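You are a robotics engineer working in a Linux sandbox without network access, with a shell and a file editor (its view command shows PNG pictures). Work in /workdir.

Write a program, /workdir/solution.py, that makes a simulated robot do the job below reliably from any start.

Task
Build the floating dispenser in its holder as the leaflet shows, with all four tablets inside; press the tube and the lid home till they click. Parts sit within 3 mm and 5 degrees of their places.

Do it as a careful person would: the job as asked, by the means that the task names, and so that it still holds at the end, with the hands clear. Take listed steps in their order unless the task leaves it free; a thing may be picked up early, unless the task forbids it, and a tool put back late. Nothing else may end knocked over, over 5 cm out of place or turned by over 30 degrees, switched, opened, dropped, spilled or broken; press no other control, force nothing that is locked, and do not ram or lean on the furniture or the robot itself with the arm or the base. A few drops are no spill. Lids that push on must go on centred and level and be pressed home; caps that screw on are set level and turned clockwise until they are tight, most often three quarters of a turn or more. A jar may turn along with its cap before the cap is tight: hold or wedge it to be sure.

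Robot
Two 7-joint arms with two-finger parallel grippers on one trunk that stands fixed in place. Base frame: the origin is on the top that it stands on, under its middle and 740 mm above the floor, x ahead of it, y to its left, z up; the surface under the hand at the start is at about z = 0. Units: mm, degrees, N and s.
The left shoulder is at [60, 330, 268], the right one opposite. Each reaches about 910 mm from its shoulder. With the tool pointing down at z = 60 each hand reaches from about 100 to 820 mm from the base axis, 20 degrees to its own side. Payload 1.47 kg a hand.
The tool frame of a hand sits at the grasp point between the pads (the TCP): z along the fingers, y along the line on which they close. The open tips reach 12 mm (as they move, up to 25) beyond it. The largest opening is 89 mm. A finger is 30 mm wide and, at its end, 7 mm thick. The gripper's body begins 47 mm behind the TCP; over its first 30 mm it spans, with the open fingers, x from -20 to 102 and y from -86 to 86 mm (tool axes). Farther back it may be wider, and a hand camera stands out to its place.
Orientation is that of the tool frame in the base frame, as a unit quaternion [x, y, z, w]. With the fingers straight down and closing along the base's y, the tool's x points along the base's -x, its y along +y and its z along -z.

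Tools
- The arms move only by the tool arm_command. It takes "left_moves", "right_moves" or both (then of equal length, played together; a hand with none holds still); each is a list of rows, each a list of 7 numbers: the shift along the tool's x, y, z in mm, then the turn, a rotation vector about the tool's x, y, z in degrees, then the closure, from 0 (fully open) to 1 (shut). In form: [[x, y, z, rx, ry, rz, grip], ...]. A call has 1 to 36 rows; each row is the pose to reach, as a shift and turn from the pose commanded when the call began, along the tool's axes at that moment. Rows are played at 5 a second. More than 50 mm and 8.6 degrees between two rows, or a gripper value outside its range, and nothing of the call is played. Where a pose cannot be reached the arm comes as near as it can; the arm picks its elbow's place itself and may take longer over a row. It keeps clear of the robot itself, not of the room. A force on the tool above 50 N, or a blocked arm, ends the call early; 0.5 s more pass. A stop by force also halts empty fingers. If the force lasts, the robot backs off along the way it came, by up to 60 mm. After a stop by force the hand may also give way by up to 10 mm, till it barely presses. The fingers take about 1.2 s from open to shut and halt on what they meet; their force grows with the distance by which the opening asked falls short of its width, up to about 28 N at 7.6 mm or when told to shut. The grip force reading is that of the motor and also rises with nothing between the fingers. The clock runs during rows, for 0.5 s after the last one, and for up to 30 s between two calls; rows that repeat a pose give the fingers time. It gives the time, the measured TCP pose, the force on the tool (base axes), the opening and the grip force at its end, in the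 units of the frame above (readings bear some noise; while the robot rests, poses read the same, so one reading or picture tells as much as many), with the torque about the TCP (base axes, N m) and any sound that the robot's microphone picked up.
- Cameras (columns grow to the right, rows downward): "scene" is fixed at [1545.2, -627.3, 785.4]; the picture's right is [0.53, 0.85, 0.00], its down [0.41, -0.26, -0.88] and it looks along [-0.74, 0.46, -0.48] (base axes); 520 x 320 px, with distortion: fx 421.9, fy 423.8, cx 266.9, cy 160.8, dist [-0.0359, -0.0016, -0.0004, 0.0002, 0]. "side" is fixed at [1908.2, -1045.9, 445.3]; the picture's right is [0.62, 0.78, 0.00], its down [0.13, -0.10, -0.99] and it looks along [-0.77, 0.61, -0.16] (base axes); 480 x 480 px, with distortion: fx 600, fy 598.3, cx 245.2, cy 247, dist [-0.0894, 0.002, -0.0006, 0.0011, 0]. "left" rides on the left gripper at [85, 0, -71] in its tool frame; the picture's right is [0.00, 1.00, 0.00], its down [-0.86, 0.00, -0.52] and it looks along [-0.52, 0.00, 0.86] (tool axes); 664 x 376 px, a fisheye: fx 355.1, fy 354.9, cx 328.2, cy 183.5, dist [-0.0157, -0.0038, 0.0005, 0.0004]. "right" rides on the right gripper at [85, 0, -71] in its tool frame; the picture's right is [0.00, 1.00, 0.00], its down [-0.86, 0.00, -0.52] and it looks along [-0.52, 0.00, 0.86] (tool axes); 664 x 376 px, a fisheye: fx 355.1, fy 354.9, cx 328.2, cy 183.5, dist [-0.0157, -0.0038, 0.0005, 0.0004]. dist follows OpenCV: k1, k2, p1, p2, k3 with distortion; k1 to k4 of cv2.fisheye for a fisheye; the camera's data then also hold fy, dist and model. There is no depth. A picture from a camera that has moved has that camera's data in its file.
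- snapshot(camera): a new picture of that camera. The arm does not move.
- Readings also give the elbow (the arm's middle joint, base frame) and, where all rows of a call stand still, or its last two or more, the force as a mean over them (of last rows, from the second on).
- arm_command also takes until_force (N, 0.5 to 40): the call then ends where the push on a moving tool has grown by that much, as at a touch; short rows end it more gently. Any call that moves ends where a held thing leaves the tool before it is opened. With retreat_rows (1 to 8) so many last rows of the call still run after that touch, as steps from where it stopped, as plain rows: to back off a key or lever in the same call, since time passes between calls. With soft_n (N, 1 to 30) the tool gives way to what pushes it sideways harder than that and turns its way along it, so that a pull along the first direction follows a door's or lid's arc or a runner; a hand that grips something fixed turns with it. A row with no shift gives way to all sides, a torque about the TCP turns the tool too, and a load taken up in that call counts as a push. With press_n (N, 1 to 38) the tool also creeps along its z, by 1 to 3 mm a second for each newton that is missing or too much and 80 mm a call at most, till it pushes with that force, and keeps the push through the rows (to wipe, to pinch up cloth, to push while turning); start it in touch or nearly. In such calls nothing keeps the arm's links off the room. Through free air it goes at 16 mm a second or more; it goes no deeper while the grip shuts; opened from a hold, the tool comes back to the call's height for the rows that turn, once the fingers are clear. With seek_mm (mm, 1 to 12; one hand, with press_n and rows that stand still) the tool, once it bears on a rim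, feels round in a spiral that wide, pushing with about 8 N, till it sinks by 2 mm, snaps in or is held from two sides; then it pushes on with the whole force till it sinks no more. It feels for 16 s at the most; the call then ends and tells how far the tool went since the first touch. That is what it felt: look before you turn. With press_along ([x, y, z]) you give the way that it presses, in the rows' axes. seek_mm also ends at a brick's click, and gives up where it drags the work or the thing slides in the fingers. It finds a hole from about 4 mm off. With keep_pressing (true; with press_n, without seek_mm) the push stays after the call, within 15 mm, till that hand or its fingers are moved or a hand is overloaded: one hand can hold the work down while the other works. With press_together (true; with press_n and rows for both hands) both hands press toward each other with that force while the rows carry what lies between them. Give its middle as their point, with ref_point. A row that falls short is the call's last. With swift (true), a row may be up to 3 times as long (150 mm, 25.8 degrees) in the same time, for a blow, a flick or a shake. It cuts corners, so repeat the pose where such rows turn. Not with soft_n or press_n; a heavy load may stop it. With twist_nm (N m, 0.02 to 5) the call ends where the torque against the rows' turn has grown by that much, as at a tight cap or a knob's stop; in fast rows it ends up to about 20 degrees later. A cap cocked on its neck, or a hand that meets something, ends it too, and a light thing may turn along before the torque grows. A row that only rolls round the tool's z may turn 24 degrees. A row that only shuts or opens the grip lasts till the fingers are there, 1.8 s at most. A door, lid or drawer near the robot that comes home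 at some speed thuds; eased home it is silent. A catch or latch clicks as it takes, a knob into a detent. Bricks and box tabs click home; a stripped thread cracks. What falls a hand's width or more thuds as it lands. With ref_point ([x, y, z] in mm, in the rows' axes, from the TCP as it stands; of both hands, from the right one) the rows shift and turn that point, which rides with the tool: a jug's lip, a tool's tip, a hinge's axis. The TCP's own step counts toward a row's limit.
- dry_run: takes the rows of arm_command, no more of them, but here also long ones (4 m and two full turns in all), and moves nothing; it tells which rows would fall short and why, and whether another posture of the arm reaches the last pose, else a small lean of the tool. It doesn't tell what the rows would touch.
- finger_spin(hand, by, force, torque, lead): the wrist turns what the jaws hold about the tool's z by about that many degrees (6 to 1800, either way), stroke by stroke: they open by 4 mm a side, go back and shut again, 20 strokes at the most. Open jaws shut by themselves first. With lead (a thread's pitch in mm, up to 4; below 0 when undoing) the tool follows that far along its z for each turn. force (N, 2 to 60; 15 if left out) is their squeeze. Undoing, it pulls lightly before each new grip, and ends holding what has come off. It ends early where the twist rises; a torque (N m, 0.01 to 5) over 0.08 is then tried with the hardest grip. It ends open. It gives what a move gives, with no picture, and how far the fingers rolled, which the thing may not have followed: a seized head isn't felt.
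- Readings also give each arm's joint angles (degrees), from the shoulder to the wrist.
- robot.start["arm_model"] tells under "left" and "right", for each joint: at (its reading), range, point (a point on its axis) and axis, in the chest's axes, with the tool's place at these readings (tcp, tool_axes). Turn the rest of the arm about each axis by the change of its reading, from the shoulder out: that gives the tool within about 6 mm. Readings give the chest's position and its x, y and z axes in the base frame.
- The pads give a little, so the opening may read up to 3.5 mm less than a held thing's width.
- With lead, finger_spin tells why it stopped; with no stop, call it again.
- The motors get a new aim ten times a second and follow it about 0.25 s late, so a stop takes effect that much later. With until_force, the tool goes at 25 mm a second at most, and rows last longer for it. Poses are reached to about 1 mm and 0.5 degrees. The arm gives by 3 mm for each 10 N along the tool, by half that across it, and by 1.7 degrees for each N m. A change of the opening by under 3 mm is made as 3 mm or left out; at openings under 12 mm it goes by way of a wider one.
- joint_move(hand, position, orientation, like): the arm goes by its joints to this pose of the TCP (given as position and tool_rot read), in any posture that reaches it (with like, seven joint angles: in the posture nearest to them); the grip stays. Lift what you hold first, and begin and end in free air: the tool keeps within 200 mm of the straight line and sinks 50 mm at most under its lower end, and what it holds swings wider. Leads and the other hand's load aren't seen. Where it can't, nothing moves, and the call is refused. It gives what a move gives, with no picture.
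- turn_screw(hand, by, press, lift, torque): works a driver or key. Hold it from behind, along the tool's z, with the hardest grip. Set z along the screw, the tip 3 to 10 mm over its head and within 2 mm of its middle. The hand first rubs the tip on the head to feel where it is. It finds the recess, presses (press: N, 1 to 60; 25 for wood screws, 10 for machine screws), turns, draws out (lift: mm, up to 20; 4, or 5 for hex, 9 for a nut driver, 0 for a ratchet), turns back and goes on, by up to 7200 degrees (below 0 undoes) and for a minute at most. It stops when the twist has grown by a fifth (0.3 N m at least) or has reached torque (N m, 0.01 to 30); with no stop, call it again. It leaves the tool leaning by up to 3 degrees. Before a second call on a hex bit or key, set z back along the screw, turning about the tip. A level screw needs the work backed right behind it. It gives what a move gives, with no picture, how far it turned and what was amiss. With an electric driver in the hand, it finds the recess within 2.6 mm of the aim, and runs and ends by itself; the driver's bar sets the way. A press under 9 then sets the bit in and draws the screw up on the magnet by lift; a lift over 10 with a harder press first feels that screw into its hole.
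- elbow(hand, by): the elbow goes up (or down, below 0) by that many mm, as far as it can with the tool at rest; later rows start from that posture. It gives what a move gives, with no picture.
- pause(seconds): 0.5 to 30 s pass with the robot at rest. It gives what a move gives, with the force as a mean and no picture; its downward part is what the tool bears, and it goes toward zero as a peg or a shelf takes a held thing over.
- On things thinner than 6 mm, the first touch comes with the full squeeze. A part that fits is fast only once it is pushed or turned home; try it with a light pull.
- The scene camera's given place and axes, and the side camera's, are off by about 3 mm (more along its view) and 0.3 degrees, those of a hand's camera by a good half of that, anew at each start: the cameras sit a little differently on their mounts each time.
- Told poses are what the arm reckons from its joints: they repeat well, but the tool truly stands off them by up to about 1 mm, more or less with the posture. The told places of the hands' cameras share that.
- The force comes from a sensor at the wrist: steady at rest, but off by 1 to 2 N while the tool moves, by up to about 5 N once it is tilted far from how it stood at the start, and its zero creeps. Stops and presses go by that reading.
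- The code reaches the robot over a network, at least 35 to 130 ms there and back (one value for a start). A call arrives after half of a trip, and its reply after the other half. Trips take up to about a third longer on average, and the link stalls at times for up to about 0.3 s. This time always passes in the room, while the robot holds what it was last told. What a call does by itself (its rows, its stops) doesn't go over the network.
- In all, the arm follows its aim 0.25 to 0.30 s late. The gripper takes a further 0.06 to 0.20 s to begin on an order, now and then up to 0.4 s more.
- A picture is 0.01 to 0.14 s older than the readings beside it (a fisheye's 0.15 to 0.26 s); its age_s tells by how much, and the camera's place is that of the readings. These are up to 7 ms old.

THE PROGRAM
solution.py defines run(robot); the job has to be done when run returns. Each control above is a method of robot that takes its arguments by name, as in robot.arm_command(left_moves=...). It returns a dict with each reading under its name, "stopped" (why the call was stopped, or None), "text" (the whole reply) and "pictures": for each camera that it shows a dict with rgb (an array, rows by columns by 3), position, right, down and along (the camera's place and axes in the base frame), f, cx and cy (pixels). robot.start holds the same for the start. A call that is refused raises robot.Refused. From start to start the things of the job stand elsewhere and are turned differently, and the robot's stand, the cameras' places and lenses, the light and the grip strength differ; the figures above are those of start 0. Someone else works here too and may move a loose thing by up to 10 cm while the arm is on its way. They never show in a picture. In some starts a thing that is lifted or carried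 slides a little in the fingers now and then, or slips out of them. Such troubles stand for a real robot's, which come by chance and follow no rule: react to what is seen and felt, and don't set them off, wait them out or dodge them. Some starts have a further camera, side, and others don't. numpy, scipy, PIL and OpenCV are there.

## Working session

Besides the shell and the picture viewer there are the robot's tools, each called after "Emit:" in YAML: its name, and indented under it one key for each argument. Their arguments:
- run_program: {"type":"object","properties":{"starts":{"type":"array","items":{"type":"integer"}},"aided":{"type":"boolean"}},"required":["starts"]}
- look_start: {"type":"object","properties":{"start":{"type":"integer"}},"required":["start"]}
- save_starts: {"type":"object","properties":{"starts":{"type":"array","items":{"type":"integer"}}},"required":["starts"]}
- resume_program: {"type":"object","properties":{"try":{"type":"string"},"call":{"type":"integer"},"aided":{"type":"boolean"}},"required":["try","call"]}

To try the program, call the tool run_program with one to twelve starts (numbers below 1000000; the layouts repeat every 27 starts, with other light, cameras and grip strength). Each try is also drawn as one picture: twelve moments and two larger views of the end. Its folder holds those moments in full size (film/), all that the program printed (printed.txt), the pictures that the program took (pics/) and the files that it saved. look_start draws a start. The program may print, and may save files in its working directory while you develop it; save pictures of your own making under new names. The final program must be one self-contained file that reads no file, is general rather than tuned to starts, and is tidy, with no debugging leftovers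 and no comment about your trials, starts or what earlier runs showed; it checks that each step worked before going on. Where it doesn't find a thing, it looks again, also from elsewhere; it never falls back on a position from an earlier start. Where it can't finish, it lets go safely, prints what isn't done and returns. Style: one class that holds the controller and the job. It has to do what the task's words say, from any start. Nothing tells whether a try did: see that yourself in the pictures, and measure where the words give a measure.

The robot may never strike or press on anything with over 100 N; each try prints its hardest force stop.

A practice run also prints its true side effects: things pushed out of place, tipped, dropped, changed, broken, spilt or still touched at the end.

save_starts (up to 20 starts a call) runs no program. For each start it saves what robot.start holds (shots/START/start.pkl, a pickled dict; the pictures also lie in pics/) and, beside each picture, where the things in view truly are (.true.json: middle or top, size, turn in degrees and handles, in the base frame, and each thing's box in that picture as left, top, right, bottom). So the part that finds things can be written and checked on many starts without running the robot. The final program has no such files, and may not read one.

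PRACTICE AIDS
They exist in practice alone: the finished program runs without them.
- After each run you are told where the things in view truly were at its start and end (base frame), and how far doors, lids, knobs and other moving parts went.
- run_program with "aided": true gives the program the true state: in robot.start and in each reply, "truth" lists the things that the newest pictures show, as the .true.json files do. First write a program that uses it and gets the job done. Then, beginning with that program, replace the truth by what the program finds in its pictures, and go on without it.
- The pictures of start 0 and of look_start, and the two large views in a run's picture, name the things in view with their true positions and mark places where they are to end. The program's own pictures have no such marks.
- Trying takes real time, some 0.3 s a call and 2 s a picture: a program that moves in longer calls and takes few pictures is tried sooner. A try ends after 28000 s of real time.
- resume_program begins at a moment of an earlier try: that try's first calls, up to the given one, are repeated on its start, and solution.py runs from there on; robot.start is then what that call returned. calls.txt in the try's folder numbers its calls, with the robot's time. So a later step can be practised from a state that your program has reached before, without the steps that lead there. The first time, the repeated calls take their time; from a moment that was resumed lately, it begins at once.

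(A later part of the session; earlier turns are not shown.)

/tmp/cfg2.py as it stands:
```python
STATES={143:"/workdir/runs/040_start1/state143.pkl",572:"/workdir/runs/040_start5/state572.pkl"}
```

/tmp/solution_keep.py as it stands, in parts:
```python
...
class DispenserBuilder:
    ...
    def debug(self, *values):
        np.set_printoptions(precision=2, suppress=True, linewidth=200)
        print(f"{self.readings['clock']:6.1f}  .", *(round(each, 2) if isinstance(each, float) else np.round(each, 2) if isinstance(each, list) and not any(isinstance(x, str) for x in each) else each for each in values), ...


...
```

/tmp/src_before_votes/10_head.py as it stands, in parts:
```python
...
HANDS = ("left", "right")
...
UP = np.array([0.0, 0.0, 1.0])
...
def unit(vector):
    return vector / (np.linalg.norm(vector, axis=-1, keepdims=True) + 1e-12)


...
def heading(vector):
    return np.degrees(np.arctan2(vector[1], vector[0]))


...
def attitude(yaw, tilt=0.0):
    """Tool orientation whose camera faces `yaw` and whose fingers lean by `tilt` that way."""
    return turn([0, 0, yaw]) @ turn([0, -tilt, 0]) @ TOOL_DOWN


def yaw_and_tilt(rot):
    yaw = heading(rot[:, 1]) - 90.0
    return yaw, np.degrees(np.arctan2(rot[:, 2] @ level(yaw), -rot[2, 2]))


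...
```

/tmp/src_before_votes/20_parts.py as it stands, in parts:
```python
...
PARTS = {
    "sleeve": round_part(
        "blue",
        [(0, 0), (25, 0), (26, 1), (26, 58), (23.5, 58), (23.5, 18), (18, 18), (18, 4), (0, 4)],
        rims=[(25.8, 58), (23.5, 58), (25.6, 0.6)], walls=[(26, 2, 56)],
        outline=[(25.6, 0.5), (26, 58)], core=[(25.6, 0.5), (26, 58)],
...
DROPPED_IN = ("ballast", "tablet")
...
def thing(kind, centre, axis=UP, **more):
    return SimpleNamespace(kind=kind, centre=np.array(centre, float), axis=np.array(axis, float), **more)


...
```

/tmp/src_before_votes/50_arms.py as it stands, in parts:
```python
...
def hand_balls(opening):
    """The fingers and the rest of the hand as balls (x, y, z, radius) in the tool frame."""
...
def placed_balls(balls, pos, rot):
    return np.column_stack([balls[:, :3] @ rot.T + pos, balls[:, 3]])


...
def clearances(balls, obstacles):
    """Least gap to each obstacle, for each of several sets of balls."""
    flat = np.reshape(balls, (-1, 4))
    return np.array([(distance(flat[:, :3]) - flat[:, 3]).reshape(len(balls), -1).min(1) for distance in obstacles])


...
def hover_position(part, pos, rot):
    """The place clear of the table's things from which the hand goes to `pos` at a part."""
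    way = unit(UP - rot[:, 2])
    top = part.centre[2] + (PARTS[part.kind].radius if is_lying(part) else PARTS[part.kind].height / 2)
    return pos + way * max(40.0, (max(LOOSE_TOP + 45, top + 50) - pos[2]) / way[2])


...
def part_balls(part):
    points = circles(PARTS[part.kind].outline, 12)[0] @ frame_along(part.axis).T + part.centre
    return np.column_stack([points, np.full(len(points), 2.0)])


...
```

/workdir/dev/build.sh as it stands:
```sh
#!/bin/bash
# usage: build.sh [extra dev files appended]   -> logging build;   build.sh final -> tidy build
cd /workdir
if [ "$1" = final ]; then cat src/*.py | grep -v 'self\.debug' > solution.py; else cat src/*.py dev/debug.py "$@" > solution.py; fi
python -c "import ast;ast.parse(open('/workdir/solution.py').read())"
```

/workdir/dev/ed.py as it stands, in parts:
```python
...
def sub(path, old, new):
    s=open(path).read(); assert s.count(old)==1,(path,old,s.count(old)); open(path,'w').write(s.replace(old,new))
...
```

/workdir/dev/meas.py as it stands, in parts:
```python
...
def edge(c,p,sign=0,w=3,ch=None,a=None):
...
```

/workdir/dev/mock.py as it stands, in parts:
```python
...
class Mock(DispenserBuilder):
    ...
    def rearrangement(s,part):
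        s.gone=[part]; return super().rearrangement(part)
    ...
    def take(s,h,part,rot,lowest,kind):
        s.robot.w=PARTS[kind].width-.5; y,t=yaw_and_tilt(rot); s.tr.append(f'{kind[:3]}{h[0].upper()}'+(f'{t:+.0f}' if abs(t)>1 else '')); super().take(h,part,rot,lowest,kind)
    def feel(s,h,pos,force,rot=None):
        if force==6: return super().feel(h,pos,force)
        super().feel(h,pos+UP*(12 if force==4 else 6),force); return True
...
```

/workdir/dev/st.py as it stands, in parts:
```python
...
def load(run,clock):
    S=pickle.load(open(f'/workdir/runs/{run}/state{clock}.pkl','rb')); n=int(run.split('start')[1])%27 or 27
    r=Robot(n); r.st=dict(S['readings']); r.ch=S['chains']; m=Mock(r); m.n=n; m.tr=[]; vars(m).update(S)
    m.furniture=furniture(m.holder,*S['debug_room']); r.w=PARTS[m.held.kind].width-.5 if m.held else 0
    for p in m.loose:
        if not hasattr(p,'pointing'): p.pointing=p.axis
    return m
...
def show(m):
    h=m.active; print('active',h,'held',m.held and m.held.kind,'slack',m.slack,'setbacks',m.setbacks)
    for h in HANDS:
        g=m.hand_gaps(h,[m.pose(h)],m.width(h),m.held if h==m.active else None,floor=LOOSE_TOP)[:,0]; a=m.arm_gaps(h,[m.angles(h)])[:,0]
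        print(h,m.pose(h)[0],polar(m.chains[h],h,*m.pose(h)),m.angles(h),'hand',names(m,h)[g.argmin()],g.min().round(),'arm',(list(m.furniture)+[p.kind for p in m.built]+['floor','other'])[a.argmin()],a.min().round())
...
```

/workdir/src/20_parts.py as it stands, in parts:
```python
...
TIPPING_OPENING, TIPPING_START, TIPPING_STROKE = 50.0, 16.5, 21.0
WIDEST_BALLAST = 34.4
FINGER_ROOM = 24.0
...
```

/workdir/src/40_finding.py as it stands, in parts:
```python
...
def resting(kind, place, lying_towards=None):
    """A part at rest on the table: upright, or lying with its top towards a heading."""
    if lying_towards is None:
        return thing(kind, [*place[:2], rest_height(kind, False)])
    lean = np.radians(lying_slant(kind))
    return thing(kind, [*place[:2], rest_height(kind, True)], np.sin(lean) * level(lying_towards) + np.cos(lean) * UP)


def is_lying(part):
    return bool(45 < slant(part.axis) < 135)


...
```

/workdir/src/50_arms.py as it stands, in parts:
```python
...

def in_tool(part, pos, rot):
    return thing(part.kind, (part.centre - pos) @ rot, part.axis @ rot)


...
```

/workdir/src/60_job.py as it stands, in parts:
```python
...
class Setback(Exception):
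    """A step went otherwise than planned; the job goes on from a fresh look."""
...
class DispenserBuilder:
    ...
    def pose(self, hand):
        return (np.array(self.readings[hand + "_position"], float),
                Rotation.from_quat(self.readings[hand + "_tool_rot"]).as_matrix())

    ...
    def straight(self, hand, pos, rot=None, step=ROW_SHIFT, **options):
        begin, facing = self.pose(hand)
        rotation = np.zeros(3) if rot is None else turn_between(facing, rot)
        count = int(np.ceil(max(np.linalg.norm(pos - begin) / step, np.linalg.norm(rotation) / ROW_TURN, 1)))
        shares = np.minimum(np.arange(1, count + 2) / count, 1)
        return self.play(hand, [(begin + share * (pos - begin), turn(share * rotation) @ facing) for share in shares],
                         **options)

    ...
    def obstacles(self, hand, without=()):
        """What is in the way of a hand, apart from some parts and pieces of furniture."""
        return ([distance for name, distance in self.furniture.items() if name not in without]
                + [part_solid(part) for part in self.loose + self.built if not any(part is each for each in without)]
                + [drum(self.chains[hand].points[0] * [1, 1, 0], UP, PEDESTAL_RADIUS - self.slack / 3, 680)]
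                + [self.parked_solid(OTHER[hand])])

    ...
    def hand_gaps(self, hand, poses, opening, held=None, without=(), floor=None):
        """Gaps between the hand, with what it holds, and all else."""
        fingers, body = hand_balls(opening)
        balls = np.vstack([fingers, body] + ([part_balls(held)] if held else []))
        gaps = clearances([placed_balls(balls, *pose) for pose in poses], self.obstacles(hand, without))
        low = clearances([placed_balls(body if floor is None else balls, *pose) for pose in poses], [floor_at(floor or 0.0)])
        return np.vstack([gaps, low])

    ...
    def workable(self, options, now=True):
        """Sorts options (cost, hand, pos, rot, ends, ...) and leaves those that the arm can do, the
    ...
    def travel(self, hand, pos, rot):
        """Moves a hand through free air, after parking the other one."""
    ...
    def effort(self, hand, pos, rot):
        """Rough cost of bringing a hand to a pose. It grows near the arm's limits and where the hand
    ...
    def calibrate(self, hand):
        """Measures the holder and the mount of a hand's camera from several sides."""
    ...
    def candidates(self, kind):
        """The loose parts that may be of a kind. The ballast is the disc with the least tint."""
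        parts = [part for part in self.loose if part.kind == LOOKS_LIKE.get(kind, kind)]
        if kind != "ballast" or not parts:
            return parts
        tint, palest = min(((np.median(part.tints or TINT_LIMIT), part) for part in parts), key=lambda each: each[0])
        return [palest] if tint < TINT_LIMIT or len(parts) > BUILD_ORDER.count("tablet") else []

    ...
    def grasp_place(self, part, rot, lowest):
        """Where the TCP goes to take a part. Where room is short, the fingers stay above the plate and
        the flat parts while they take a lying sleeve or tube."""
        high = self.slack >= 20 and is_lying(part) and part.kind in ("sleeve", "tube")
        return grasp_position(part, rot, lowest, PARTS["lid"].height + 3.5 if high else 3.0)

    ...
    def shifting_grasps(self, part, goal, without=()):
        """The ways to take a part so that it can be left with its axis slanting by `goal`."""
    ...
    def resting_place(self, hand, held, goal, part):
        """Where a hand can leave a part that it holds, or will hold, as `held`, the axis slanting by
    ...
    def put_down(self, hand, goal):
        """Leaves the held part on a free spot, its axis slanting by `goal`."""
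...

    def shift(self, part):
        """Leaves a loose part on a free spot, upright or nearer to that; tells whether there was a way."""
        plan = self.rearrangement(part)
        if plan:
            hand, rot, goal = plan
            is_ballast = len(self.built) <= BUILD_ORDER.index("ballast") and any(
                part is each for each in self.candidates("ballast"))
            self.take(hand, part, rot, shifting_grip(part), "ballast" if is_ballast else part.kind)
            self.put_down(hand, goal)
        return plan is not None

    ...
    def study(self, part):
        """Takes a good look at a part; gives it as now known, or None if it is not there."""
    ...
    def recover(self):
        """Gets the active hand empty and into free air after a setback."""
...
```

```bash
cd /workdir; cat dev/st.py dev/resume.py dev/debug.py; sed -n '/slip/,$p' runs/056_start179/log.txt | cut -c1-220 | head -60; ls runs/056_start179
```

```text
# loads a dumped state into the mock
__name__='x'; exec(open('/workdir/dev/mock.py').read())
np.set_printoptions(precision=1,suppress=True,linewidth=200)
def load(run,clock):
    S=pickle.load(open(f'/workdir/runs/{run}/state{clock}.pkl','rb')); n=int(run.split('start')[1])%27 or 27
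    r=Robot(n); r.st=dict(S['readings']); r.ch=S['chains']; m=Mock(r); m.n=n; m.tr=[]; vars(m).update(S)
    m.furniture=furniture(m.holder,*S['debug_room']); r.w=PARTS[m.held.kind].width-.5 if m.held else 0
    for p in m.loose:
        if not hasattr(p,'pointing'): p.pointing=p.axis
    return m
def names(m,hand): return list(m.furniture)+[p.kind for p in m.loose+m.built]+['pedestal','other','floor']
def show(m):
    h=m.active; print('active',h,'held',m.held and m.held.kind,'slack',m.slack,'setbacks',m.setbacks)
    for h in HANDS:
        g=m.hand_gaps(h,[m.pose(h)],m.width(h),m.held if h==m.active else None,floor=LOOSE_TOP)[:,0]; a=m.arm_gaps(h,[m.angles(h)])[:,0]
        print(h,m.pose(h)[0],polar(m.chains[h],h,*m.pose(h)),m.angles(h),'hand',names(m,h)[g.argmin()],g.min().round(),'arm',(list(m.furniture)+[p.kind for p in m.built]+['floor','other'])[a.argmin()],a.min().round())
def why(m,hand,pos,rot):
    chain,angles=m.chains[hand],m.angles(hand); b,e=polar(chain,hand,*m.pose(hand)),polar(chain,hand,pos,rot); b[3]=angles[6]+180+wrap(b[3]-angles[6]-180); out=[]
    for corners in ways_between(b,e):
        legs=[l for l in (sweep(chain,hand,*p) for p in zip(corners,corners[1:])) if l]
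        g=m.hand_gaps(hand,sum(legs,[m.pose(hand)]),max(m.width(hand),m.opening[hand]),m.held,floor=LOOSE_TOP)
        if not is_clear(g,20): out.append('H:'+names(m,hand)[(g.min(1)-np.minimum(g[:,[0,-1]].min(1)-2,20)).argmin()]); continue
        P=[angles]
        for i,l in enumerate(legs):
            more=m.postures_along(hand,m.with_elbow_up(hand,P[-1]),l)
            if more is None: out.append(f'K{i}'); break
            P+=more
        else:
            g=m.arm_gaps(hand,P); out.append('ok' if is_clear(g,8) and g[:,-1].min()>5 and P[-1][5]>0 else f'A{g.min(1).argmin()}' if P[-1][5]>0 else 'wrist')
    print(b,e,*out)


def run(robot):
    import pickle
    S = pickle.load(open(STATES[min(STATES, key=lambda t: abs(t - robot.start["clock"]))], "rb"))
    robot.start.setdefault("arm_model", None)
    b = DispenserBuilder.__new__(DispenserBuilder)
    vars(b).update(S)
    b.robot, b.readings, b.pics = robot, robot.start, -1
    b.furniture = furniture(b.holder, *S["debug_room"])
    b.survey = lambda: None
    b.setbacks, b.slack = 2, 0.0
    if globals().get("ONLY_PARK"):
        try:
            b.recover()
            print("parked", b.pose("left")[0], b.angles("left"), b.pose("right")[0], b.angles("right"))
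        except Exception as e:
            print("failed", repr(e), b.angles("left"), b.angles("right"))
        return
    b.run()


LOG, PICS = open("log.txt", "w"), open("pics.txt", "w")


def _note(self, text):
    print(f"{self.readings['clock']:6.1f} s  {text}", file=LOG, flush=True)
    if text.startswith("setback"):
        print(f"{self.readings['clock']:6.1f} s  {text[:100]}")
        self.dump()


def _picture(self, hand):
    self.pics = getattr(self, "pics", -1) + 1
    print(self.pics, hand, self.width(hand), *self.mounts[hand], file=PICS, flush=True)


def _dump(self):
    import pickle
    strip = lambda parts: [SimpleNamespace(**{**vars(each), "view": None}) for each in parts]
    state = {k: v for k, v in vars(self).items() if k not in ("robot", "furniture", "readings", "loose", "survey")}
    state.update(loose=strip(self.loose), readings={k: v for k, v in self.readings.items() if k != "pictures"})
    pickle.dump(state, open(f"state{self.readings['clock']:.0f}.pkl", "wb"))


def _debug(self, *values):
    np.set_printoptions(precision=2, suppress=True, linewidth=200)
    print(f"{self.readings['clock']:6.1f}  .", *(round(each, 2) if isinstance(each, float) else np.round(each, 2) if isinstance(each, list) and not any(isinstance(x, str) for x in each) else each for each in values), file=LOG, flush=True)


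DispenserBuilder.note, DispenserBuilder.debug_picture, DispenserBuilder.dump, DispenserBuilder.debug = _note, _picture, _dump, _debug
 161.6  . slip stopped in row 6 (right hand): the held thing left the tool; the commanded pose is now the measured one [429.9  48.7 194.4] 12.5
 161.6 s  setback: the tube slipped out of the fingers
 164.9  . inspect right tube [456.27  34.27  92.9 ] 0.25 tube 3 24 False
 167.8  . inspect right tube [443.14  35.31  93.39] 0.26 tube 3 25 False
 170.3  . inspect right tube [445.23  25.32  92.79] 0.22 tube 3 26 False
 170.3 s  setback: the tube is not seen in its place
 199.9  . fallen tube 5 31 [378.83 -17.42  36.42] [-0.51 -0.52 -0.69] 0.3 -1.78 True
 212.2  . locate tube [371.58  23.71  27.3 ] [0.93 3.43 0.  ] 85.0 85.0 0.79 0.87 True [] 0.19 33
 215.3  . locate tube [371.    23.48  27.3 ] [-0.51  5.65  0.  ] 85.0 85.0 0.83 0.8 True [] 0.36 34
 222.1  . grip tube 43.7 27.0 [0.91 0.36 0.18]
 223.4  . held tube [29.43 -0.22 19.91] [-0.28 -0.22  0.41] 75.34 0.71 43.7 35
 227.9  . held tube [29.93 -0.06 19.54] [ 0.49  0.16 -0.37] 74.74 0.7 43.7 36
 232.6  . put tube True [-0.26 -0.19 -1.11] 0.0
 242.8  . inspect left sleeve [450.4   29.71  40.57] 0.61 ballast 2 37 True
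 246.5  . locate tube [ 325.76 -125.84   62.5 ] [0.31 0.12 0.  ] 0.0 0.0 0.68 0.95 True [0. 0.] 1.0 38
 253.6  . grip tube 43.7 27.2 [-0.56 -0.26  0.21]
 255.1  . held tube [-0.16 -0.1  37.23] [ 0.32 -0.1   0.13] -0.02 0.81 43.7 39
 258.1  . held tube [-0.23 -0.14 37.  ] [-0.07 -0.04 -0.23] -0.07 0.83 43.7 40
 264.1  . down tube [-0.56  0.57  0.8 ] [ 0.2 -0.1  1.3] True
 265.7  . press 16 [451.8  28.1 130.5] [-4.3  3.2 15.4] False
 267.2  . heard : snap
 267.2  . press 22 [451.6  28.4 129.1] [-6.3  3.7 20.7] True
 268.8  . eased [450.2  30.1 129.5] [ 0.1 -1.   0.6] True
 273.3  . inspect left tube [450.23  31.05  92.84] 0.53 tube 3 41 True
 273.3 s  the tube is in
 277.2  . locate tablet [435.52 -80.38   8.  ] [0.17 0.65 0.  ] 0.0 0.0 0.75 0.96 True [0.47 0.44] 0.0 42
 284.0  . grip tablet 36.0 27.7 [-0.12  0.08  0.14]
 285.3  . held tablet [ 0.14 -0.35 23.39] [ 0.2  -0.35 -0.01] 0.32 0.75 36.0 43
 288.2  . held tablet [ 0.13 -0.36 23.48] [-0.01 -0.01  0.09] 0.25 0.69 36.0 44
 292.1  . down tablet [ 0.52  0.13 -0.66] [0.  0.  0.7] True
 294.7  . heard : thud
 297.0  . inspect left tube [449.76  31.23  91.98] 0.5 tablet 4 45 True 3.3 [0.49] True
 297.0 s  the tablet is in
 302.1  . locate tablet [547.12  95.97   8.  ] [-0.38  0.41  0.  ] 0.0 0.0 0.79 0.96 True [0.48 0.45] 0.0 46
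 308.9  . grip tablet 35.3 27.7 [0.18 0.13 0.24]
 310.2  . held tablet [-0.   -0.47 23.89] [ 0.24 -0.47  0.39] 0.31 0.73 35.3 47
 311.9  . heard : thud
 311.9  . slip stopped in row 4 (left hand): the held thing left the tool; the commanded pose is now the measured one [547.5  95.8 216.8] 0.0
 311.9 s  setback: the tablet slipped out of the fingers
 340.7  . fallen tablet 5 52 [527.84  36.48  15.94] [ 0.24 -0.97  0.02] 0.57 2.27 False
 354.9  . inspect right tube [450.83  30.87  92.48] 0.5 tablet 4 53 True 8.3 [0.41] False
 361.2  . locate tablet [550.77  13.06   8.  ] [0.05 0.29 0.  ] 0.0 0.0 0.74 0.96 True [0.43 0.43] 0.0 54
 366.7 s  setback: the fingers met something on the way to the tablet
 395.8  . fallen tablet 4 58 [528.37  37.54  17.27] [ 0.25 -0.97  0.01] 0.63 3.28 False
 411.8  . locate tablet [ 686.53 -188.5     8.  ] [-0.27 -0.47  0.  ] 0.0 0.0 0.76 0.96 True [0.42 0.38] 0.0 59
 418.7  . grip tablet 35.3 27.9 [0.17 0.4  0.04]
 420.0  . held tablet [-1.26 -0.22 23.22] [-0.76 -0.22 -0.08] 0.01 0.78 35.3 60
 425.1  . held tablet [-0.82 -0.34 22.81] [ 0.43 -0.12 -0.41] -0.15 0.73 35.3 61
 428.0  . down tablet [0.14 0.27 0.24] [0.1 0.1 0.6] True
 430.5  . heard : thud
 433.7  . inspect right tube [450.28  30.58  92.89] 0.62 tablet 5 62 True 0.3 [0.4] True
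 433.7 s  the tablet is in
 437.8  . locate tablet [550.9   13.44   8.  ] [-0.35  0.27  0.  ] 0.0 0.0 0.78 0.93 True [0.41 0.43] 0.0 63
 444.6  . grip tablet 36.0 28.2 [0.7  0.26 0.74]
 446.0  . held tablet [-0.16  0.27 23.5 ] [ 0.26  0.27 -0.5 ] 0.35 0.77 36.0 64
 448.9  . held tablet [ 0.18  0.23 23.65] [ 0.34 -0.04  0.15] 0.51 0.76 36.0 65
 453.7  . down tablet [ 0.23 -0.09  0.34] [0.  0.2 0.5] True
 456.1  . heard : thud
 458.4  . inspect right tube [449.68  31.4   92.25] 0.51 tablet 6 66 True -1.7 [0.4] True
 458.4 s  the tablet is in
calls.txt
film
film.png
log.txt
pics
pics.txt
printed.txt
solution.py
state1044.pkl
state1066.pkl
state1111.pkl
state1162.pkl
state1276.pkl
state1326.pkl
state1488.pkl
state1504.pkl
state162.pkl
state1680.pkl
state1695.pkl
state170.pkl
state1747.pkl
state1794.pkl
state312.pkl
state367.pkl
state462.pkl
state497.pkl
state547.pkl
state594.pkl
state768.pkl
state920.pkl
state932.pkl
```

```bash
cd /workdir; sed -n '/458.4 s/,$p' runs/056_start179/log.txt | cut -c1-220 | head -40; cat > /tmp/q.py <<'EOF'
exec(open('/workdir/dev/st.py').read())
m=load('056_start179',547)
show(m)
print(m.holder)
for p in m.loose: print(p.kind,p.centre,p.axis)
part=thing('tablet',[527.5,37,18],unit(np.array([0.25,-0.97,0])))
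m.loose=[p for p in m.loose if np.linalg.norm(p.centre-part.centre)>30]+[part]
for slack in (0,10,30):
    m.slack=slack
    g=list(m.shifting_grasps(part,0.0))
    print(slack,[(round(c,1),h,np.round(yaw_and_tilt(r))) for c,h,r in g])
    g=list(m.shifting_grasps(part,90.0))
    print(slack,'lying',[(round(c,1),h,np.round(yaw_and_tilt(r))) for c,h,r in g])
m.slack=0
for yaw in heading(part.axis)+np.array([0,180]):
    for tilt in range(-70,71,10):
        rot=attitude(yaw,tilt); pos=m.grasp_place(part,rot,3.0); above=hover_position(part,pos,rot)
        line=[(p,rot) for p in np.linspace(above,pos,5)]
        g=m.hand_gaps('left',line,60,without=[part]).min(1)
        nm=list(m.furniture)+[p.kind for p in m.loose+m.built if p is not part]+['ped','other','floor']
        print(round(yaw),tilt,pos,nm[g.argmin()],g.min().round(1))
EOF
python /tmp/q.py
```

```text
 458.4 s  the tablet is in
 462.2  . locate tablet [526.96  36.14  18.  ] [0.13 0.95 0.  ] 90.0 90.0 0.8 0.83 True [0.56 0.58] 0.0 68
 462.2 s  setback: the tablet can't be taken where it is
 483.5  . fallen tablet 4 72 [527.43  38.04  16.07] [ 0.27 -0.96  0.01] 0.72 2.08 False
 497.2  . locate tablet [527.96  37.16  18.  ] [1.   1.03 0.  ] 90.0 90.0 0.71 0.78 False [0.56 0.58] 0.0 73
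 497.2 s  setback: the tablet can't be taken where it is
 531.4  . fallen tablet 5 78 [526.98  37.73  15.96] [-0.27  0.96 -0.01] 0.69 1.94 False
 547.1  . locate tablet [528.31  38.54  17.  ] [ 0.35  1.38 -1.  ] 90.0 90.0 0.51 0.48 False [0.56 0.58] 0.0 79
 547.1 s  setback: the tablet can't be taken where it is
 580.7  . fallen tablet 5 84 [527.16  37.93  16.34] [ 0.27 -0.96  0.01] 0.73 2.35 False
 593.7  . locate tablet [527.54  36.08  18.  ] [-0.78 -2.46  1.  ] 90.0 90.0 0.57 0.64 False [0.56 0.58] 0.0 85
 593.7 s  setback: the tablet can't be taken where it is
 623.8  . fallen tablet 5 90 [525.84  36.68  15.87] [ 0.26 -0.97 -0.  ] 0.7 1.87 False
 767.9  . locate tablet [526.39  37.02  18.  ] [-0.25  0.04  0.  ] 90.0 90.0 0.81 0.57 False [0.62] 0.0 113
 767.9 s  setback: the tablet can't be taken where it is
 811.1  . fallen tablet 5 118 [528.02  37.08  14.03] [-0.26  0.96  0.  ] 0.57 1.66 False
 920.2 s  setback: no tablet is on the table
 924.6  . inspect left tube [450.38  30.91  92.84] 0.5 tablet 7 133 False -15.95 [0.49] True
 926.4  . inspect left tube [449.85  30.55  91.77] 0.5 tablet 7 134 False -16.95 [0.48] True
 932.5  . inspect left tube [449.29  30.91  91.92] 0.49 tablet 7 135 False -16.95 [0.48] True
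 932.5 s  setback: the tablet is not seen in its place
 961.3  . fallen tablet 5 140 [526.38  37.19  15.29] [ 0.25 -0.97  0.  ] 0.64 1.29 False
1044.0 s  setback: no tablet is on the table
1059.7  . inspect right tube [450.75  31.27  92.96] 0.57 tablet 7 152 False -17.7 [0.43] True
1061.9  . inspect right tube [451.14  30.53  92.54] 0.5 tablet 7 153 False -14.45 [0.43] True
1066.0  . inspect right tube [450.07  31.38  92.35] 0.51 tablet 7 154 False -16.45 [0.41] True
1066.0 s  setback: the tablet is not seen in its place
1090.3  . fallen tablet 5 159 [527.19  37.38  17.58] [-0.25  0.97 -0.  ] 0.71 3.13 False
1111.2  . locate tablet [527.54  37.16  18.  ] [-0.1   0.38  0.  ] 90.0 90.0 0.6 0.68 False [0.57] 0.0 162
1111.2 s  setback: the tablet can't be taken where it is
1146.3  . fallen tablet 5 167 [528.63  36.97  13.82] [-0.25  0.97 -0.  ] 0.55 2.31 False
1161.9  . locate tablet [526.85  36.77  18.  ] [ 0.58 -0.44  0.  ] 90.0 90.0 0.89 0.69 False [0.62] 0.0 169
1161.9 s  setback: the tablet can't be taken where it is
1198.0  . fallen tablet 5 174 [526.84  37.07  17.49] [ 0.24 -0.97 -0.01] 0.62 3.49 False
1276.5  . locate tablet [527.65  36.96  18.  ] [ 0.3  -0.11  0.  ] 90.0 90.0 0.56 0.66 False [0.59] 0.0 188
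1276.5 s  setback: the tablet can't be taken where it is
1305.9  . fallen tablet 5 193 [527.23  37.52  15.52] [-0.28  0.96  0.01] 0.73 1.54 False
1325.6  . locate tablet [526.46  38.17  18.  ] [0.7  2.41 0.  ] 90.0 90.0 0.79 0.24 False [0.6] 0.0 195
1325.6 s  setback: the tablet can't be taken where it is
1354.9  . fallen tablet 5 200 [527.38  38.06  15.78] [ 0.26 -0.97 -0.01] 0.7 1.82 False
active right held None slack 20.0 setbacks 2
left [418.4 330.3 379.9] [  0.1 358.4 379.9  51.5   0. ] [   0.8  -22.3   -0.7  114.    -0.1   88.2 -128.3] hand leaflet 103.0 arm wall 89.0
right [536.8  36.7 178.5] [ 37.6 601.8 178.5 217.5   0.3] [37.1 27.9  0.4 87.5  0.2 64.7 37.4] hand tube 57.0 arm tube 133.0
[450.6  30.7  -0.1]
lid [485.6 192.7   8.5] [0. 0. 1.]
tablet [528.3  38.5  17. ] [-0.2  1.   0. ]
float [177.1  23.6  19. ] [0. 0. 1.]
0 []
0 lying []
10 []
10 lying []
30 []
30 lying []
-76 -70 [533.2  14.8  25.4] plate -6.7
-76 -60 [533.4  14.2  28.1] plate -5.8
-76 -50 [533.3  14.5  30.1] plate -5.2
-76 -40 [533.   15.6  31.2] plate -4.7
-76 -30 [532.5  17.5  31.5] plate -4.6
-76 -20 [531.8  20.2  30.9] plate -4.7
-76 -10 [531.   23.5  30.6] tube -4.5
-76 0 [530.   27.3  32.3] tube -13.5
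-76 10 [524.   50.5  30.6] tube -22.0
-76 20 [523.2  53.8  30.9] tube -16.9
-76 30 [522.5  56.5  31.5] tube -10.2
-76 40 [522.   58.4  31.2] lid -6.8
-76 50 [521.7  59.5  30.1] lid -17.6
-76 60 [521.6  59.8  28.1] floor -31.6
-76 70 [521.8  59.2  25.4] floor -51.3
104 -70 [521.8  59.2  25.4] plate -6.7
104 -60 [521.6  59.8  28.1] plate -5.8
104 -50 [521.7  59.5  30.1] plate -5.2
104 -40 [522.   58.4  31.2] plate -4.7
104 -30 [522.5  56.5  31.5] tube -10.2
104 -20 [523.2  53.8  30.9] tube -16.9
104 -10 [524.   50.5  30.6] tube -22.0
104 0 [530.   27.3  32.3] tube -13.5
104 10 [531.   23.5  30.6] tube -4.5
104 20 [531.8  20.2  30.9] plate -4.7
104 30 [532.5  17.5  31.5] plate -4.6
104 40 [533.   15.6  31.2] plate -4.7
104 50 [533.3  14.5  30.1] floor -11.6
104 60 [533.4  14.2  28.1] floor -31.6
104 70 [533.2  14.8  25.4] floor -51.3
```

```bash
cd /workdir; cat dev/flip.py; echo ------; cat dev/inject.py; echo -----; cat dev/ed.py dev/rl.py dev/pv.py; cat /tmp/cfg.py
```

```text
class Flipper(DispenserBuilder):
    def turn_to(self, kind, goals):
        part = self.candidates(kind)[0]
        for goal in goals:
            part = self.study(part) or part
            if goal == 180 and slant(part.axis) > 45 and hasattr(self, "true_axis") and part.axis @ self.true_axis < 0:
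                part.axis = other_way_round(part)
            for _, hand, rot in islice(self.shifting_grasps(part, goal), 8):
                held = in_tool(part, grasp_position(part, rot, PARTS[part.kind].lowest), rot)
                if self.resting_place(hand, held, goal, part):
                    break
            else:
                raise Setback("no flip")
            self.shift(part, kind, hand, rot, goal)
            part = self.loose[-1]
            self.true_axis = part.axis.copy()
            self.debug("flipped", kind, goal, part.centre, part.axis)
            if PHOTOS:
                self.photos(part)
        return part

    def photos(self, part):
        rng = np.random.default_rng(1)
        for k in range(PHOTOS):
            yaws = [(y + 120 * k) % 360 for y in (0, 15, 30, 45)]
            for hand, pos, rot in self.viewpoints(part.centre, (170, 250, 350)[k % 3], (0, 15, -15), 22, [self.active], yaws):
                self.opening[hand] = FULL_OPENING
                self.travel(hand, pos, rot)
                self.look(hand)
                self.debug("photo", part.kind, part.centre, part.axis, self.pics)
                break

    def locate(self, hand, part):
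        seen = super().locate(hand, part)
        if seen is not None and self.flipping and seen.axis @ part.axis < -0.9:
            seen.axis = other_way_round(seen)
        return seen

    def survey(self):
        super().survey()
        self.flipping = True
        for kind, goals in FLIPS:
            try:
                self.turn_to(kind, goals)
            except Setback as e:
                print("flip failed", kind, e)
                self.setbacks = 1
                self.recover()
                self.setbacks = 0
        self.flipping = False
        for part in self.loose:
            if part.kind != "tube" or not is_lying(part):
                part.pointing = np.zeros(3)
        if PHOTOS:
            raise Setback("photos done")
        self.loose = []


def run(robot):
    Flipper(robot).run()
------


class Injected(DispenserBuilder):
    def insert(self, hand):
        index = len(self.built)
        if index in self.plan:
            self.plan.remove(index)
            self.setbacks = 0
            kind, yaw = self.held.kind, self.insertion_yaw(hand)
            seat = self.seat(hand, kind)
            over = seat.centre + UP * (self.mouth() - foot_of(seat) + 30)
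            way = unit((self.pose(hand)[0] - over) * [1, 1, 0])
            r, speed = self.rng.uniform(*OFFSETS), self.rng.choice([0, 0, 12, 25])
            pos, rot = self.holding_pose(over + way * (r + 1.5 * speed), yaw)
            self.travel(hand, pos, rot)
            held, self.held = self.held, None
            self.opening[hand] = PARTS[kind].width + 10
            self.play(hand, [(pos - way * speed * k, rot) for k in (1, 2, 3, 3)])
            print(f"{self.readings['clock']:6.1f} s  dropped {kind} r={r:.0f} v={speed * 5}")
            self.debug("dropped", kind, r, speed)
            self.straight(hand, self.pose(hand)[0] + 30 * UP)
            self.held = held
            self.set_fingers(hand, 0.0)
        super().insert(hand)

    def search_holder(self, kind):
        part = super().search_holder(kind)
        for t in LAST[0] or []:
            if kind in t["name"].replace("tablet tube", "tube") and np.linalg.norm(np.array(t.get("middle", t.get("centre")))[:2] - self.holder[:2]) < 200:
                self.debug("truth", {k: v for k, v in t.items() if k not in ("box", "size", "handles")})
        return part

    def note(self, text):
        print(f"{self.readings['clock']:6.1f} s  {text}", file=LOG, flush=True)
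        if text.startswith("setback"):
            self.dump()


MOST_SETBACKS = LIMIT
LAST = [None]


def run(robot):
    class Spy:
        def __getattr__(self, name):
            return getattr(robot, name)

        def snapshot(self, **k):
            reply = robot.snapshot(**k)
            LAST[0] = reply.get("truth")
            return reply
    b = Injected(Spy())
    b.rng = np.random.default_rng(int(abs(robot.start["pictures"]["left"]["rgb"].astype(int).sum())))
    b.plan = list(KINDS)
    b.run()
-----
P,V,F,A,J=['/workdir/src/%s.py'%n for n in ('20_parts','30_vision','40_finding','50_arms','60_job')]; H='/workdir/src/10_head.py'
def sub(path, old, new):
    s=open(path).read(); assert s.count(old)==1,(path,old,s.count(old)); open(path,'w').write(s.replace(old,new))
def between(path, a, b, new):
    s=open(path).read(); assert s.count(a)==1,(a,s.count(a)); i=s.index(a); j=s.index(b,i); open(path,'w').write(s[:i]+new+s[j:])
# run-log helpers
import os,re; os.chdir('/tmp')
exec(open('/workdir/dev/sv.py').read())
def runview(run,i):
    L=open(f'/workdir/runs/{run}/pics.txt').read().splitlines()[i].split()
    return loadv([f for f in sorted(glob.glob(f'/workdir/runs/{run}/pics/*.png')) if '/000' not in f][i],float(L[2]),np.array(L[3:],float))
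def vec(s): return np.array(s.split(),float)
def inspects(pattern):
    for d in sorted(glob.glob(f'/workdir/runs/{pattern}')):
        run=os.path.basename(d)
        if not os.path.exists(d+'/log.txt'): continue
        for l in open(d+'/log.txt'):
            m=re.search(r'inspect (\w+) (\w+) \[(.*?)\] (\S+) (\w+) (\d+) (\d+)',l)
            if m: yield run,int(m[7]),int(m[6]),vec(m[3])
def crop(v,c,half,scale=3,gain=1.5):
    u=project(v,c); M=np.array([[scale,0,scale*(half-u[0])],[0,scale,scale*(half-u[1])]])
    return cv2.warpAffine(np.clip(v.rgb[...,::-1]*gain,0,255).astype(np.uint8),M,(int(2*half*scale),)*2,flags=cv2.INTER_CUBIC)
# pv.py run idx idx ... : tiles raw pictures
exec(open('/workdir/dev/rl.py').read())
ims=[]; run=None
for a in sys.argv[1:]:
    if not a.isdigit(): run=a; continue
    im=bgr(runview(run,int(a)),1.3); cv2.putText(im,f'{run[4:]} #{a}',(5,20),0,.6,(0,255,255),2); ims.append(im)
tile(ims,2 if len(ims)<=6 else 3,size=None if len(ims)<=6 else (470,266))
OFFSETS=(0,55); LIMIT=8; KINDS=(0,1,2,4,8)
```

```bash
cd /workdir; python dev/pv.py 056_start179 68 73 79 195; grep -n "458\.\|462\.\|311\.9" runs/056_start179/calls.txt | cut -c1-160
```

```text
203:203 311.9 s arm_command
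284:284 458.4 s arm_command
285:285 458.4 s snapshot
288:288 462.2 s arm_command
289:289 462.3 s snapshot
```

View /workdir/dev/a.png

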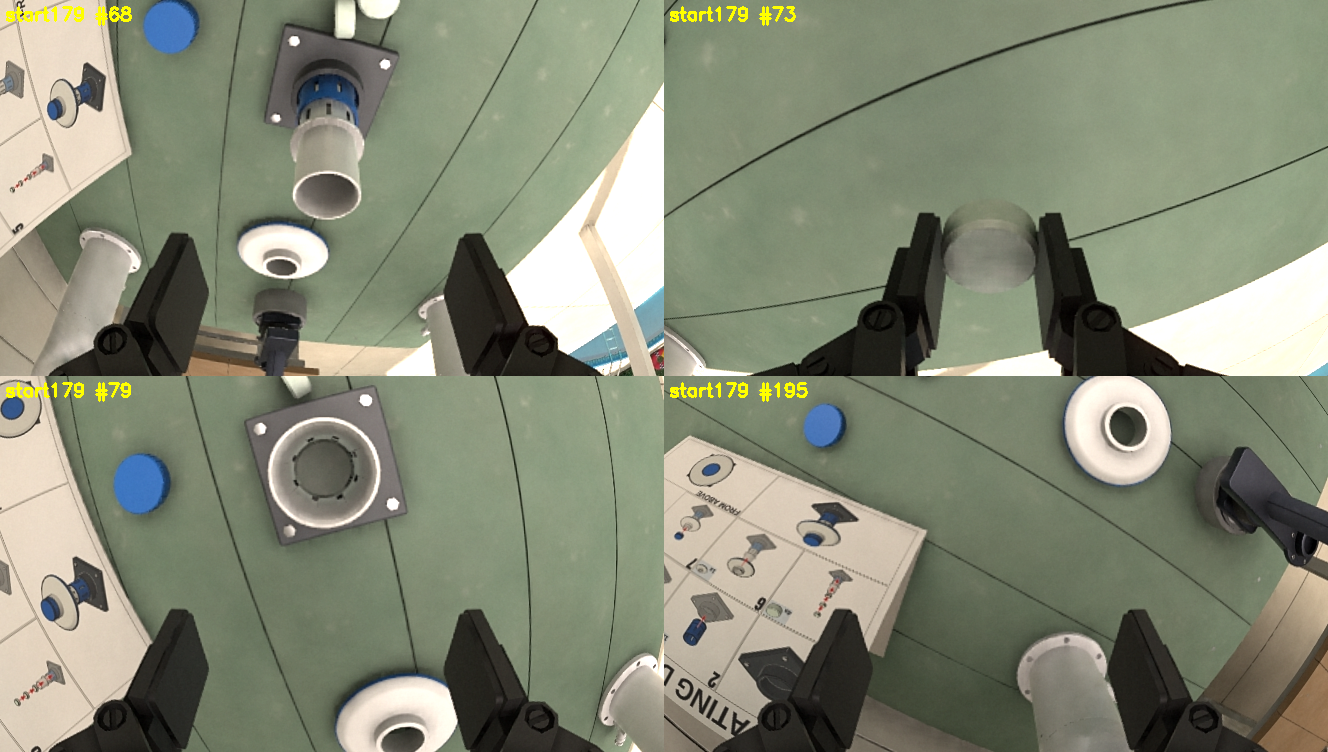

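```bash
cd /workdir; cp -r src /tmp/src_before_tip; python - <<'EOF'
exec(open('/workdir/dev/ed.py').read())
sub('/workdir/dev/rl.py',"sorted(glob.glob(f'/workdir/runs/{run}/pics/*.png'))","sorted(glob.glob(f'/workdir/runs/{run}/pics/*.png'),key=lambda f:int(os.path.basename(f).split('_')[0]))")
sub(J,'''    def shift(self, part):
        """Leaves a loose part on a free spot, upright or nearer to that; tells whether there was a way."""
        plan = self.rearrangement(part)
''','''    def tip_over(self, disc):
        """Pushes a disc that stands on its edge over with the shut fingers; tells whether there was a way."""
        shape, options = PARTS[disc.kind], []
        for way in (disc.axis, -disc.axis):
            fallen = resting(disc.kind, disc.centre + way * (shape.radius + shape.height / 2))
            room = clearances([part_balls(fallen)], self.obstacles(HANDS[0], [disc])).min()
            for rot in (attitude(heading(way) + yaw, tilt) for yaw in range(0, 360, 90) for tilt in (0, -25, 25)):
                begin = pushing_position(disc, way, rot)
                end, above = begin + PUSH_STROKE * way, hover_position(disc, begin, rot)
                line = [(place, rot) for start in (above, end) for place in np.linspace(start, begin, 4)]
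                for hand in HANDS:
                    gap = self.hand_gaps(hand, line, 0.0, without=[disc]).min()
                    if gap > 4 and room > -5:
                        cost = self.effort(hand, above, rot) + max(0.0, 20 - min(gap, room)) / 4 + 20 * (1 + rot[2, 2])
                        options.append((cost, hand, begin, rot, [above, end], fallen))
        for _, hand, begin, rot, (above, end), fallen in self.workable(options):
            self.opening[hand] = 0.0
            self.travel(hand, above, rot)
            if not self.feel(hand, begin, 6.0):
                self.feel(hand, end, 6.0)
            self.debug("tipped", hand, yaw_and_tilt(rot), self.pose(hand)[0] - end, fallen.centre, self.readings["stopped"] is not None)
            self.straight(hand, self.pose(hand)[0] + above - begin, step=20)
            disc.centre, disc.axis = fallen.centre, fallen.axis
            self.study(disc)
            return True
        return False

    def shift(self, part):
        """Leaves a loose part on a free spot, upright or nearer to that; tells whether there was a way."""
        if part.kind in DROPPED_IN and is_lying(part) and self.tip_over(part):
            return True
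        plan = self.rearrangement(part)
''')
sub(A,'''def in_tool(part, pos, rot):''','''def pushing_position(disc, way, rot):
    """Where the TCP goes for the shut fingers to stand a little behind the upper half of a disc on its edge."""
    tips = placed_balls(hand_balls(0.0)[0], np.zeros(3), rot)
    tips = tips[tips[:, 2] < tips[:, 2].min() + 15]
    ahead, low = (tips[:, :3] @ way + tips[:, 3]).max(), (tips[:, 2] - tips[:, 3]).min()
    return disc.centre - way * (PARTS[disc.kind].height / 2 + 8 + ahead) + UP * (6 - low)


def in_tool(part, pos, rot):''')
sub(P,'''WIDEST_BALLAST = 34.4''','''PUSH_STROKE = 28.0
WIDEST_BALLAST = 34.4''')
EOF
echo 'STATES={462:"/workdir/runs/056_start179/state462.pkl"}' > /tmp/cfg2.py; bash dev/build.sh /tmp/cfg2.py dev/resume.py; python dev/pv.py 056_start179 68 73 79 195
```

```text
(no output)
```

Emit:
resume_program:
  try: "056_start179"
  call: 289

```text
start 179: the program ran to its end; ended at 605 s after 94 calls; force stops 0; side effects: none; picture: runs/057_start179/film.png
truly, at the start (base frame, mm): flow sleeve middle [629.0, -6.0, 29.0], turned -115.0 degrees; ballast weight middle [493.0, -167.0, 7.0], turned 121.0 degrees; biofilm tablet middle [686.0, -189.0, 8.0], turned -55.0 degrees; biofilm tablet middle [436.0, -81.0, 8.0], turned -7.0 degrees; biofilm tablet middle [549.0, 13.0, 8.0], turned -81.0 degrees; biofilm tablet middle [547.0, 95.0, 8.0], turned 24.0 degrees; float middle [176.0, 24.0, 19.0], turned -22.0 degrees; tablet tube middle [352.0, 141.0, 27.0], turned 56.0 degrees; dispenser lid middle [485.0, 191.0, 9.0], turned -75.0 degrees; leaflet middle [506.0, 366.0, 133.0], turned 7.0 degrees
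truly, at the end (base frame, mm): flow sleeve middle [451.0, 30.0, 41.0], turned -99.0 degrees; ballast weight middle [450.0, 29.0, 23.0], turned 136.0 degrees; biofilm tablet middle [451.0, 31.0, 58.0], turned -44.0 degrees; biofilm tablet middle [451.0, 29.0, 42.0], turned 16.0 degrees; biofilm tablet middle [451.0, 31.0, 74.0], turned -67.0 degrees; biofilm tablet middle [450.0, 30.0, 90.0], turned -107.0 degrees; float middle [451.0, 30.0, 123.0], turned 3.0 degrees; tablet tube middle [451.0, 30.0, 93.0], turned 56.0 degrees; dispenser lid middle [451.0, 30.0, 151.0], turned -100.0 degrees; leaflet middle [506.0, 366.0, 133.0], turned 7.0 degrees
Done: the dispenser is built.
```

```bash
cd /workdir; cut -c1-200 runs/057_start179/log.txt | head -20
```

```text
 487.5  . fallen tablet 4 3 [526.4   37.13  15.89] [-0.27  0.96 -0.  ] 0.69 1.88 False
 500.6  . locate tablet [526.1   37.32  18.  ] [-0.86  1.18  0.  ] 90.0 90.0 0.63 0.37 False [0.56 0.58] 0.0 4
 507.6  . tipped left (np.float64(-165.20546820366974), np.float64(25.0)) [-0.55  0.53  0.29] [532.74  12.18   8.  ] False
 510.9  . locate tablet [532.4   12.64   8.  ] [0.01 0.33 0.  ] 0.0 0.0 0.68 0.96 True [0.45 0.56] 0.0 5
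 515.0  . inspect left tube [449.72  31.24  91.83] 0.5 tablet 6 6 True -1.45 [0.49] True
 518.4  . locate tablet [532.13  12.83   8.  ] [-0.25  0.21  0.  ] 0.0 0.0 0.86 0.96 True [0.47 0.45] 0.0 7
 525.4  . grip tablet 36.0 27.7 [-0.03  0.67  0.04]
 526.7  . held tablet [ 0.26 -0.01 23.58] [ 0.27 -0.01  0.28] -0.05 0.7 36.0 8
 529.6  . held tablet [ 0.   -0.23 23.37] [-0.26 -0.22 -0.21] 0.32 0.7 36.0 9
 532.6  . down tablet [ 0.52  0.11 -0.56] [-0.4  0.3  0.4] True
 538.1  . inspect left tube [449.79  30.87  91.88] 0.5 tablet 7 10 True 0.05 [0.46] True
 538.1 s  the tablet is in
 542.0  . locate float [176.26  24.43  19.  ] [0.35 0.87 0.  ] 0.0 0.0 0.71 0.93 True [] 0.0 11
 548.1  . grip float 54.7 27.7 [-0.16 -0.43 -0.69]
 549.4  . held float [-1.2  -0.15 29.2 ] [-0.81 -0.15  0.2 ] -0.84 0.74 54.7 12
 554.8  . held float [-0.93 -0.2  29.46] [ 0.27 -0.05  0.26] -0.93 0.75 54.7 13
 563.4  . down float [ 0.09  0.01 -0.67] [-0.4  0.6 -0.2] True
 568.7  . inspect left tube [450.19  30.24  92.86] 0.45 float 8 14 True
 568.7 s  the float is in
 571.9  . locate lid [485.64 191.05   8.5 ] [ 0.45 -0.4   0.  ] 0.0 0.0 0.82 0.92 True [] 0.0 15
```

View /workdir/dev/a.png

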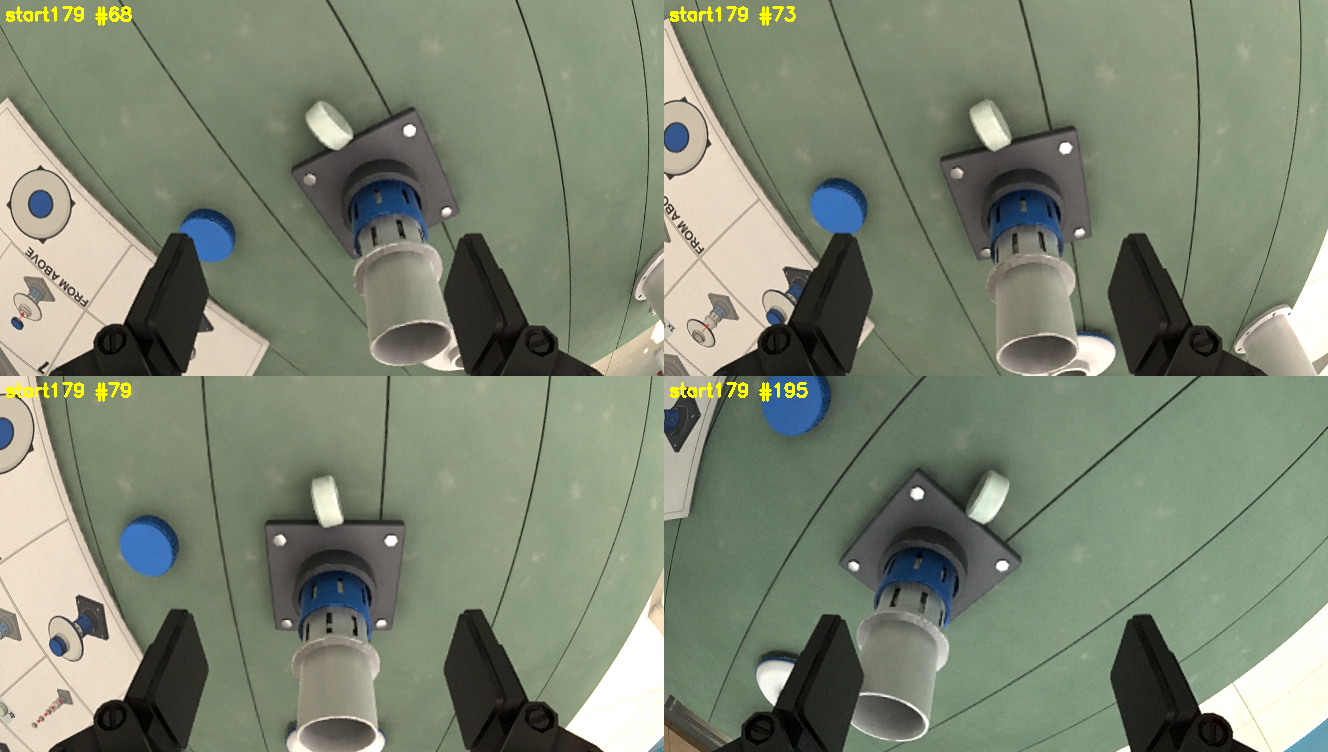

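```bash
cd /workdir; cat > dev/edge.py <<'EOF'


class Edger(DispenserBuilder):
    """stands discs on edge first, then forgets all"""
    def stand(self, part, kind):
        part = self.study(part) or part
        for _, hand, rot in islice(self.shifting_grasps(part, 90.0), 8):
            held = in_tool(part, self.grasp_place(part, rot, PARTS[part.kind].lowest), rot)
            if self.resting_place(hand, held, 90.0, part):
                break
        else:
            raise Setback("no flip")
        self.take(hand, part, rot, PARTS[part.kind].lowest, kind)
        self.put_down(hand, 90.0)
        p = self.loose[-1]
        self.debug("stood", kind, p.centre, heading(p.axis))

    def locate(self, hand, part):
        seen = super().locate(hand, part)
        if seen is not None and is_lying(seen) and seen.kind == "tablet":
            self.debug("heading", heading(seen.axis))
        return seen

    def survey(self):
        super().survey()
        for hand in HANDS:
            self.calibrate(hand)
        ballast = self.candidates("ballast")[0]
        tablets = [p for p in self.candidates("tablet") if p is not ballast]
        for part, kind in [(ballast, "ballast")] + [(p, "tablet") for p in tablets[:2]]:
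            try:
                self.stand(part, kind)
            except Setback as e:
                print("flip failed", kind, e)
                self.setbacks = 1
                self.recover()
                self.setbacks = 0
        self.loose = [p for p in self.loose if not (p.kind == "tablet" and is_lying(p))]
        self.debug("GO")


MOST_SETBACKS = 8


def run(robot):
    Edger(robot).run()
EOF
bash dev/build.sh dev/edge.py
```

```text
(no output)
```

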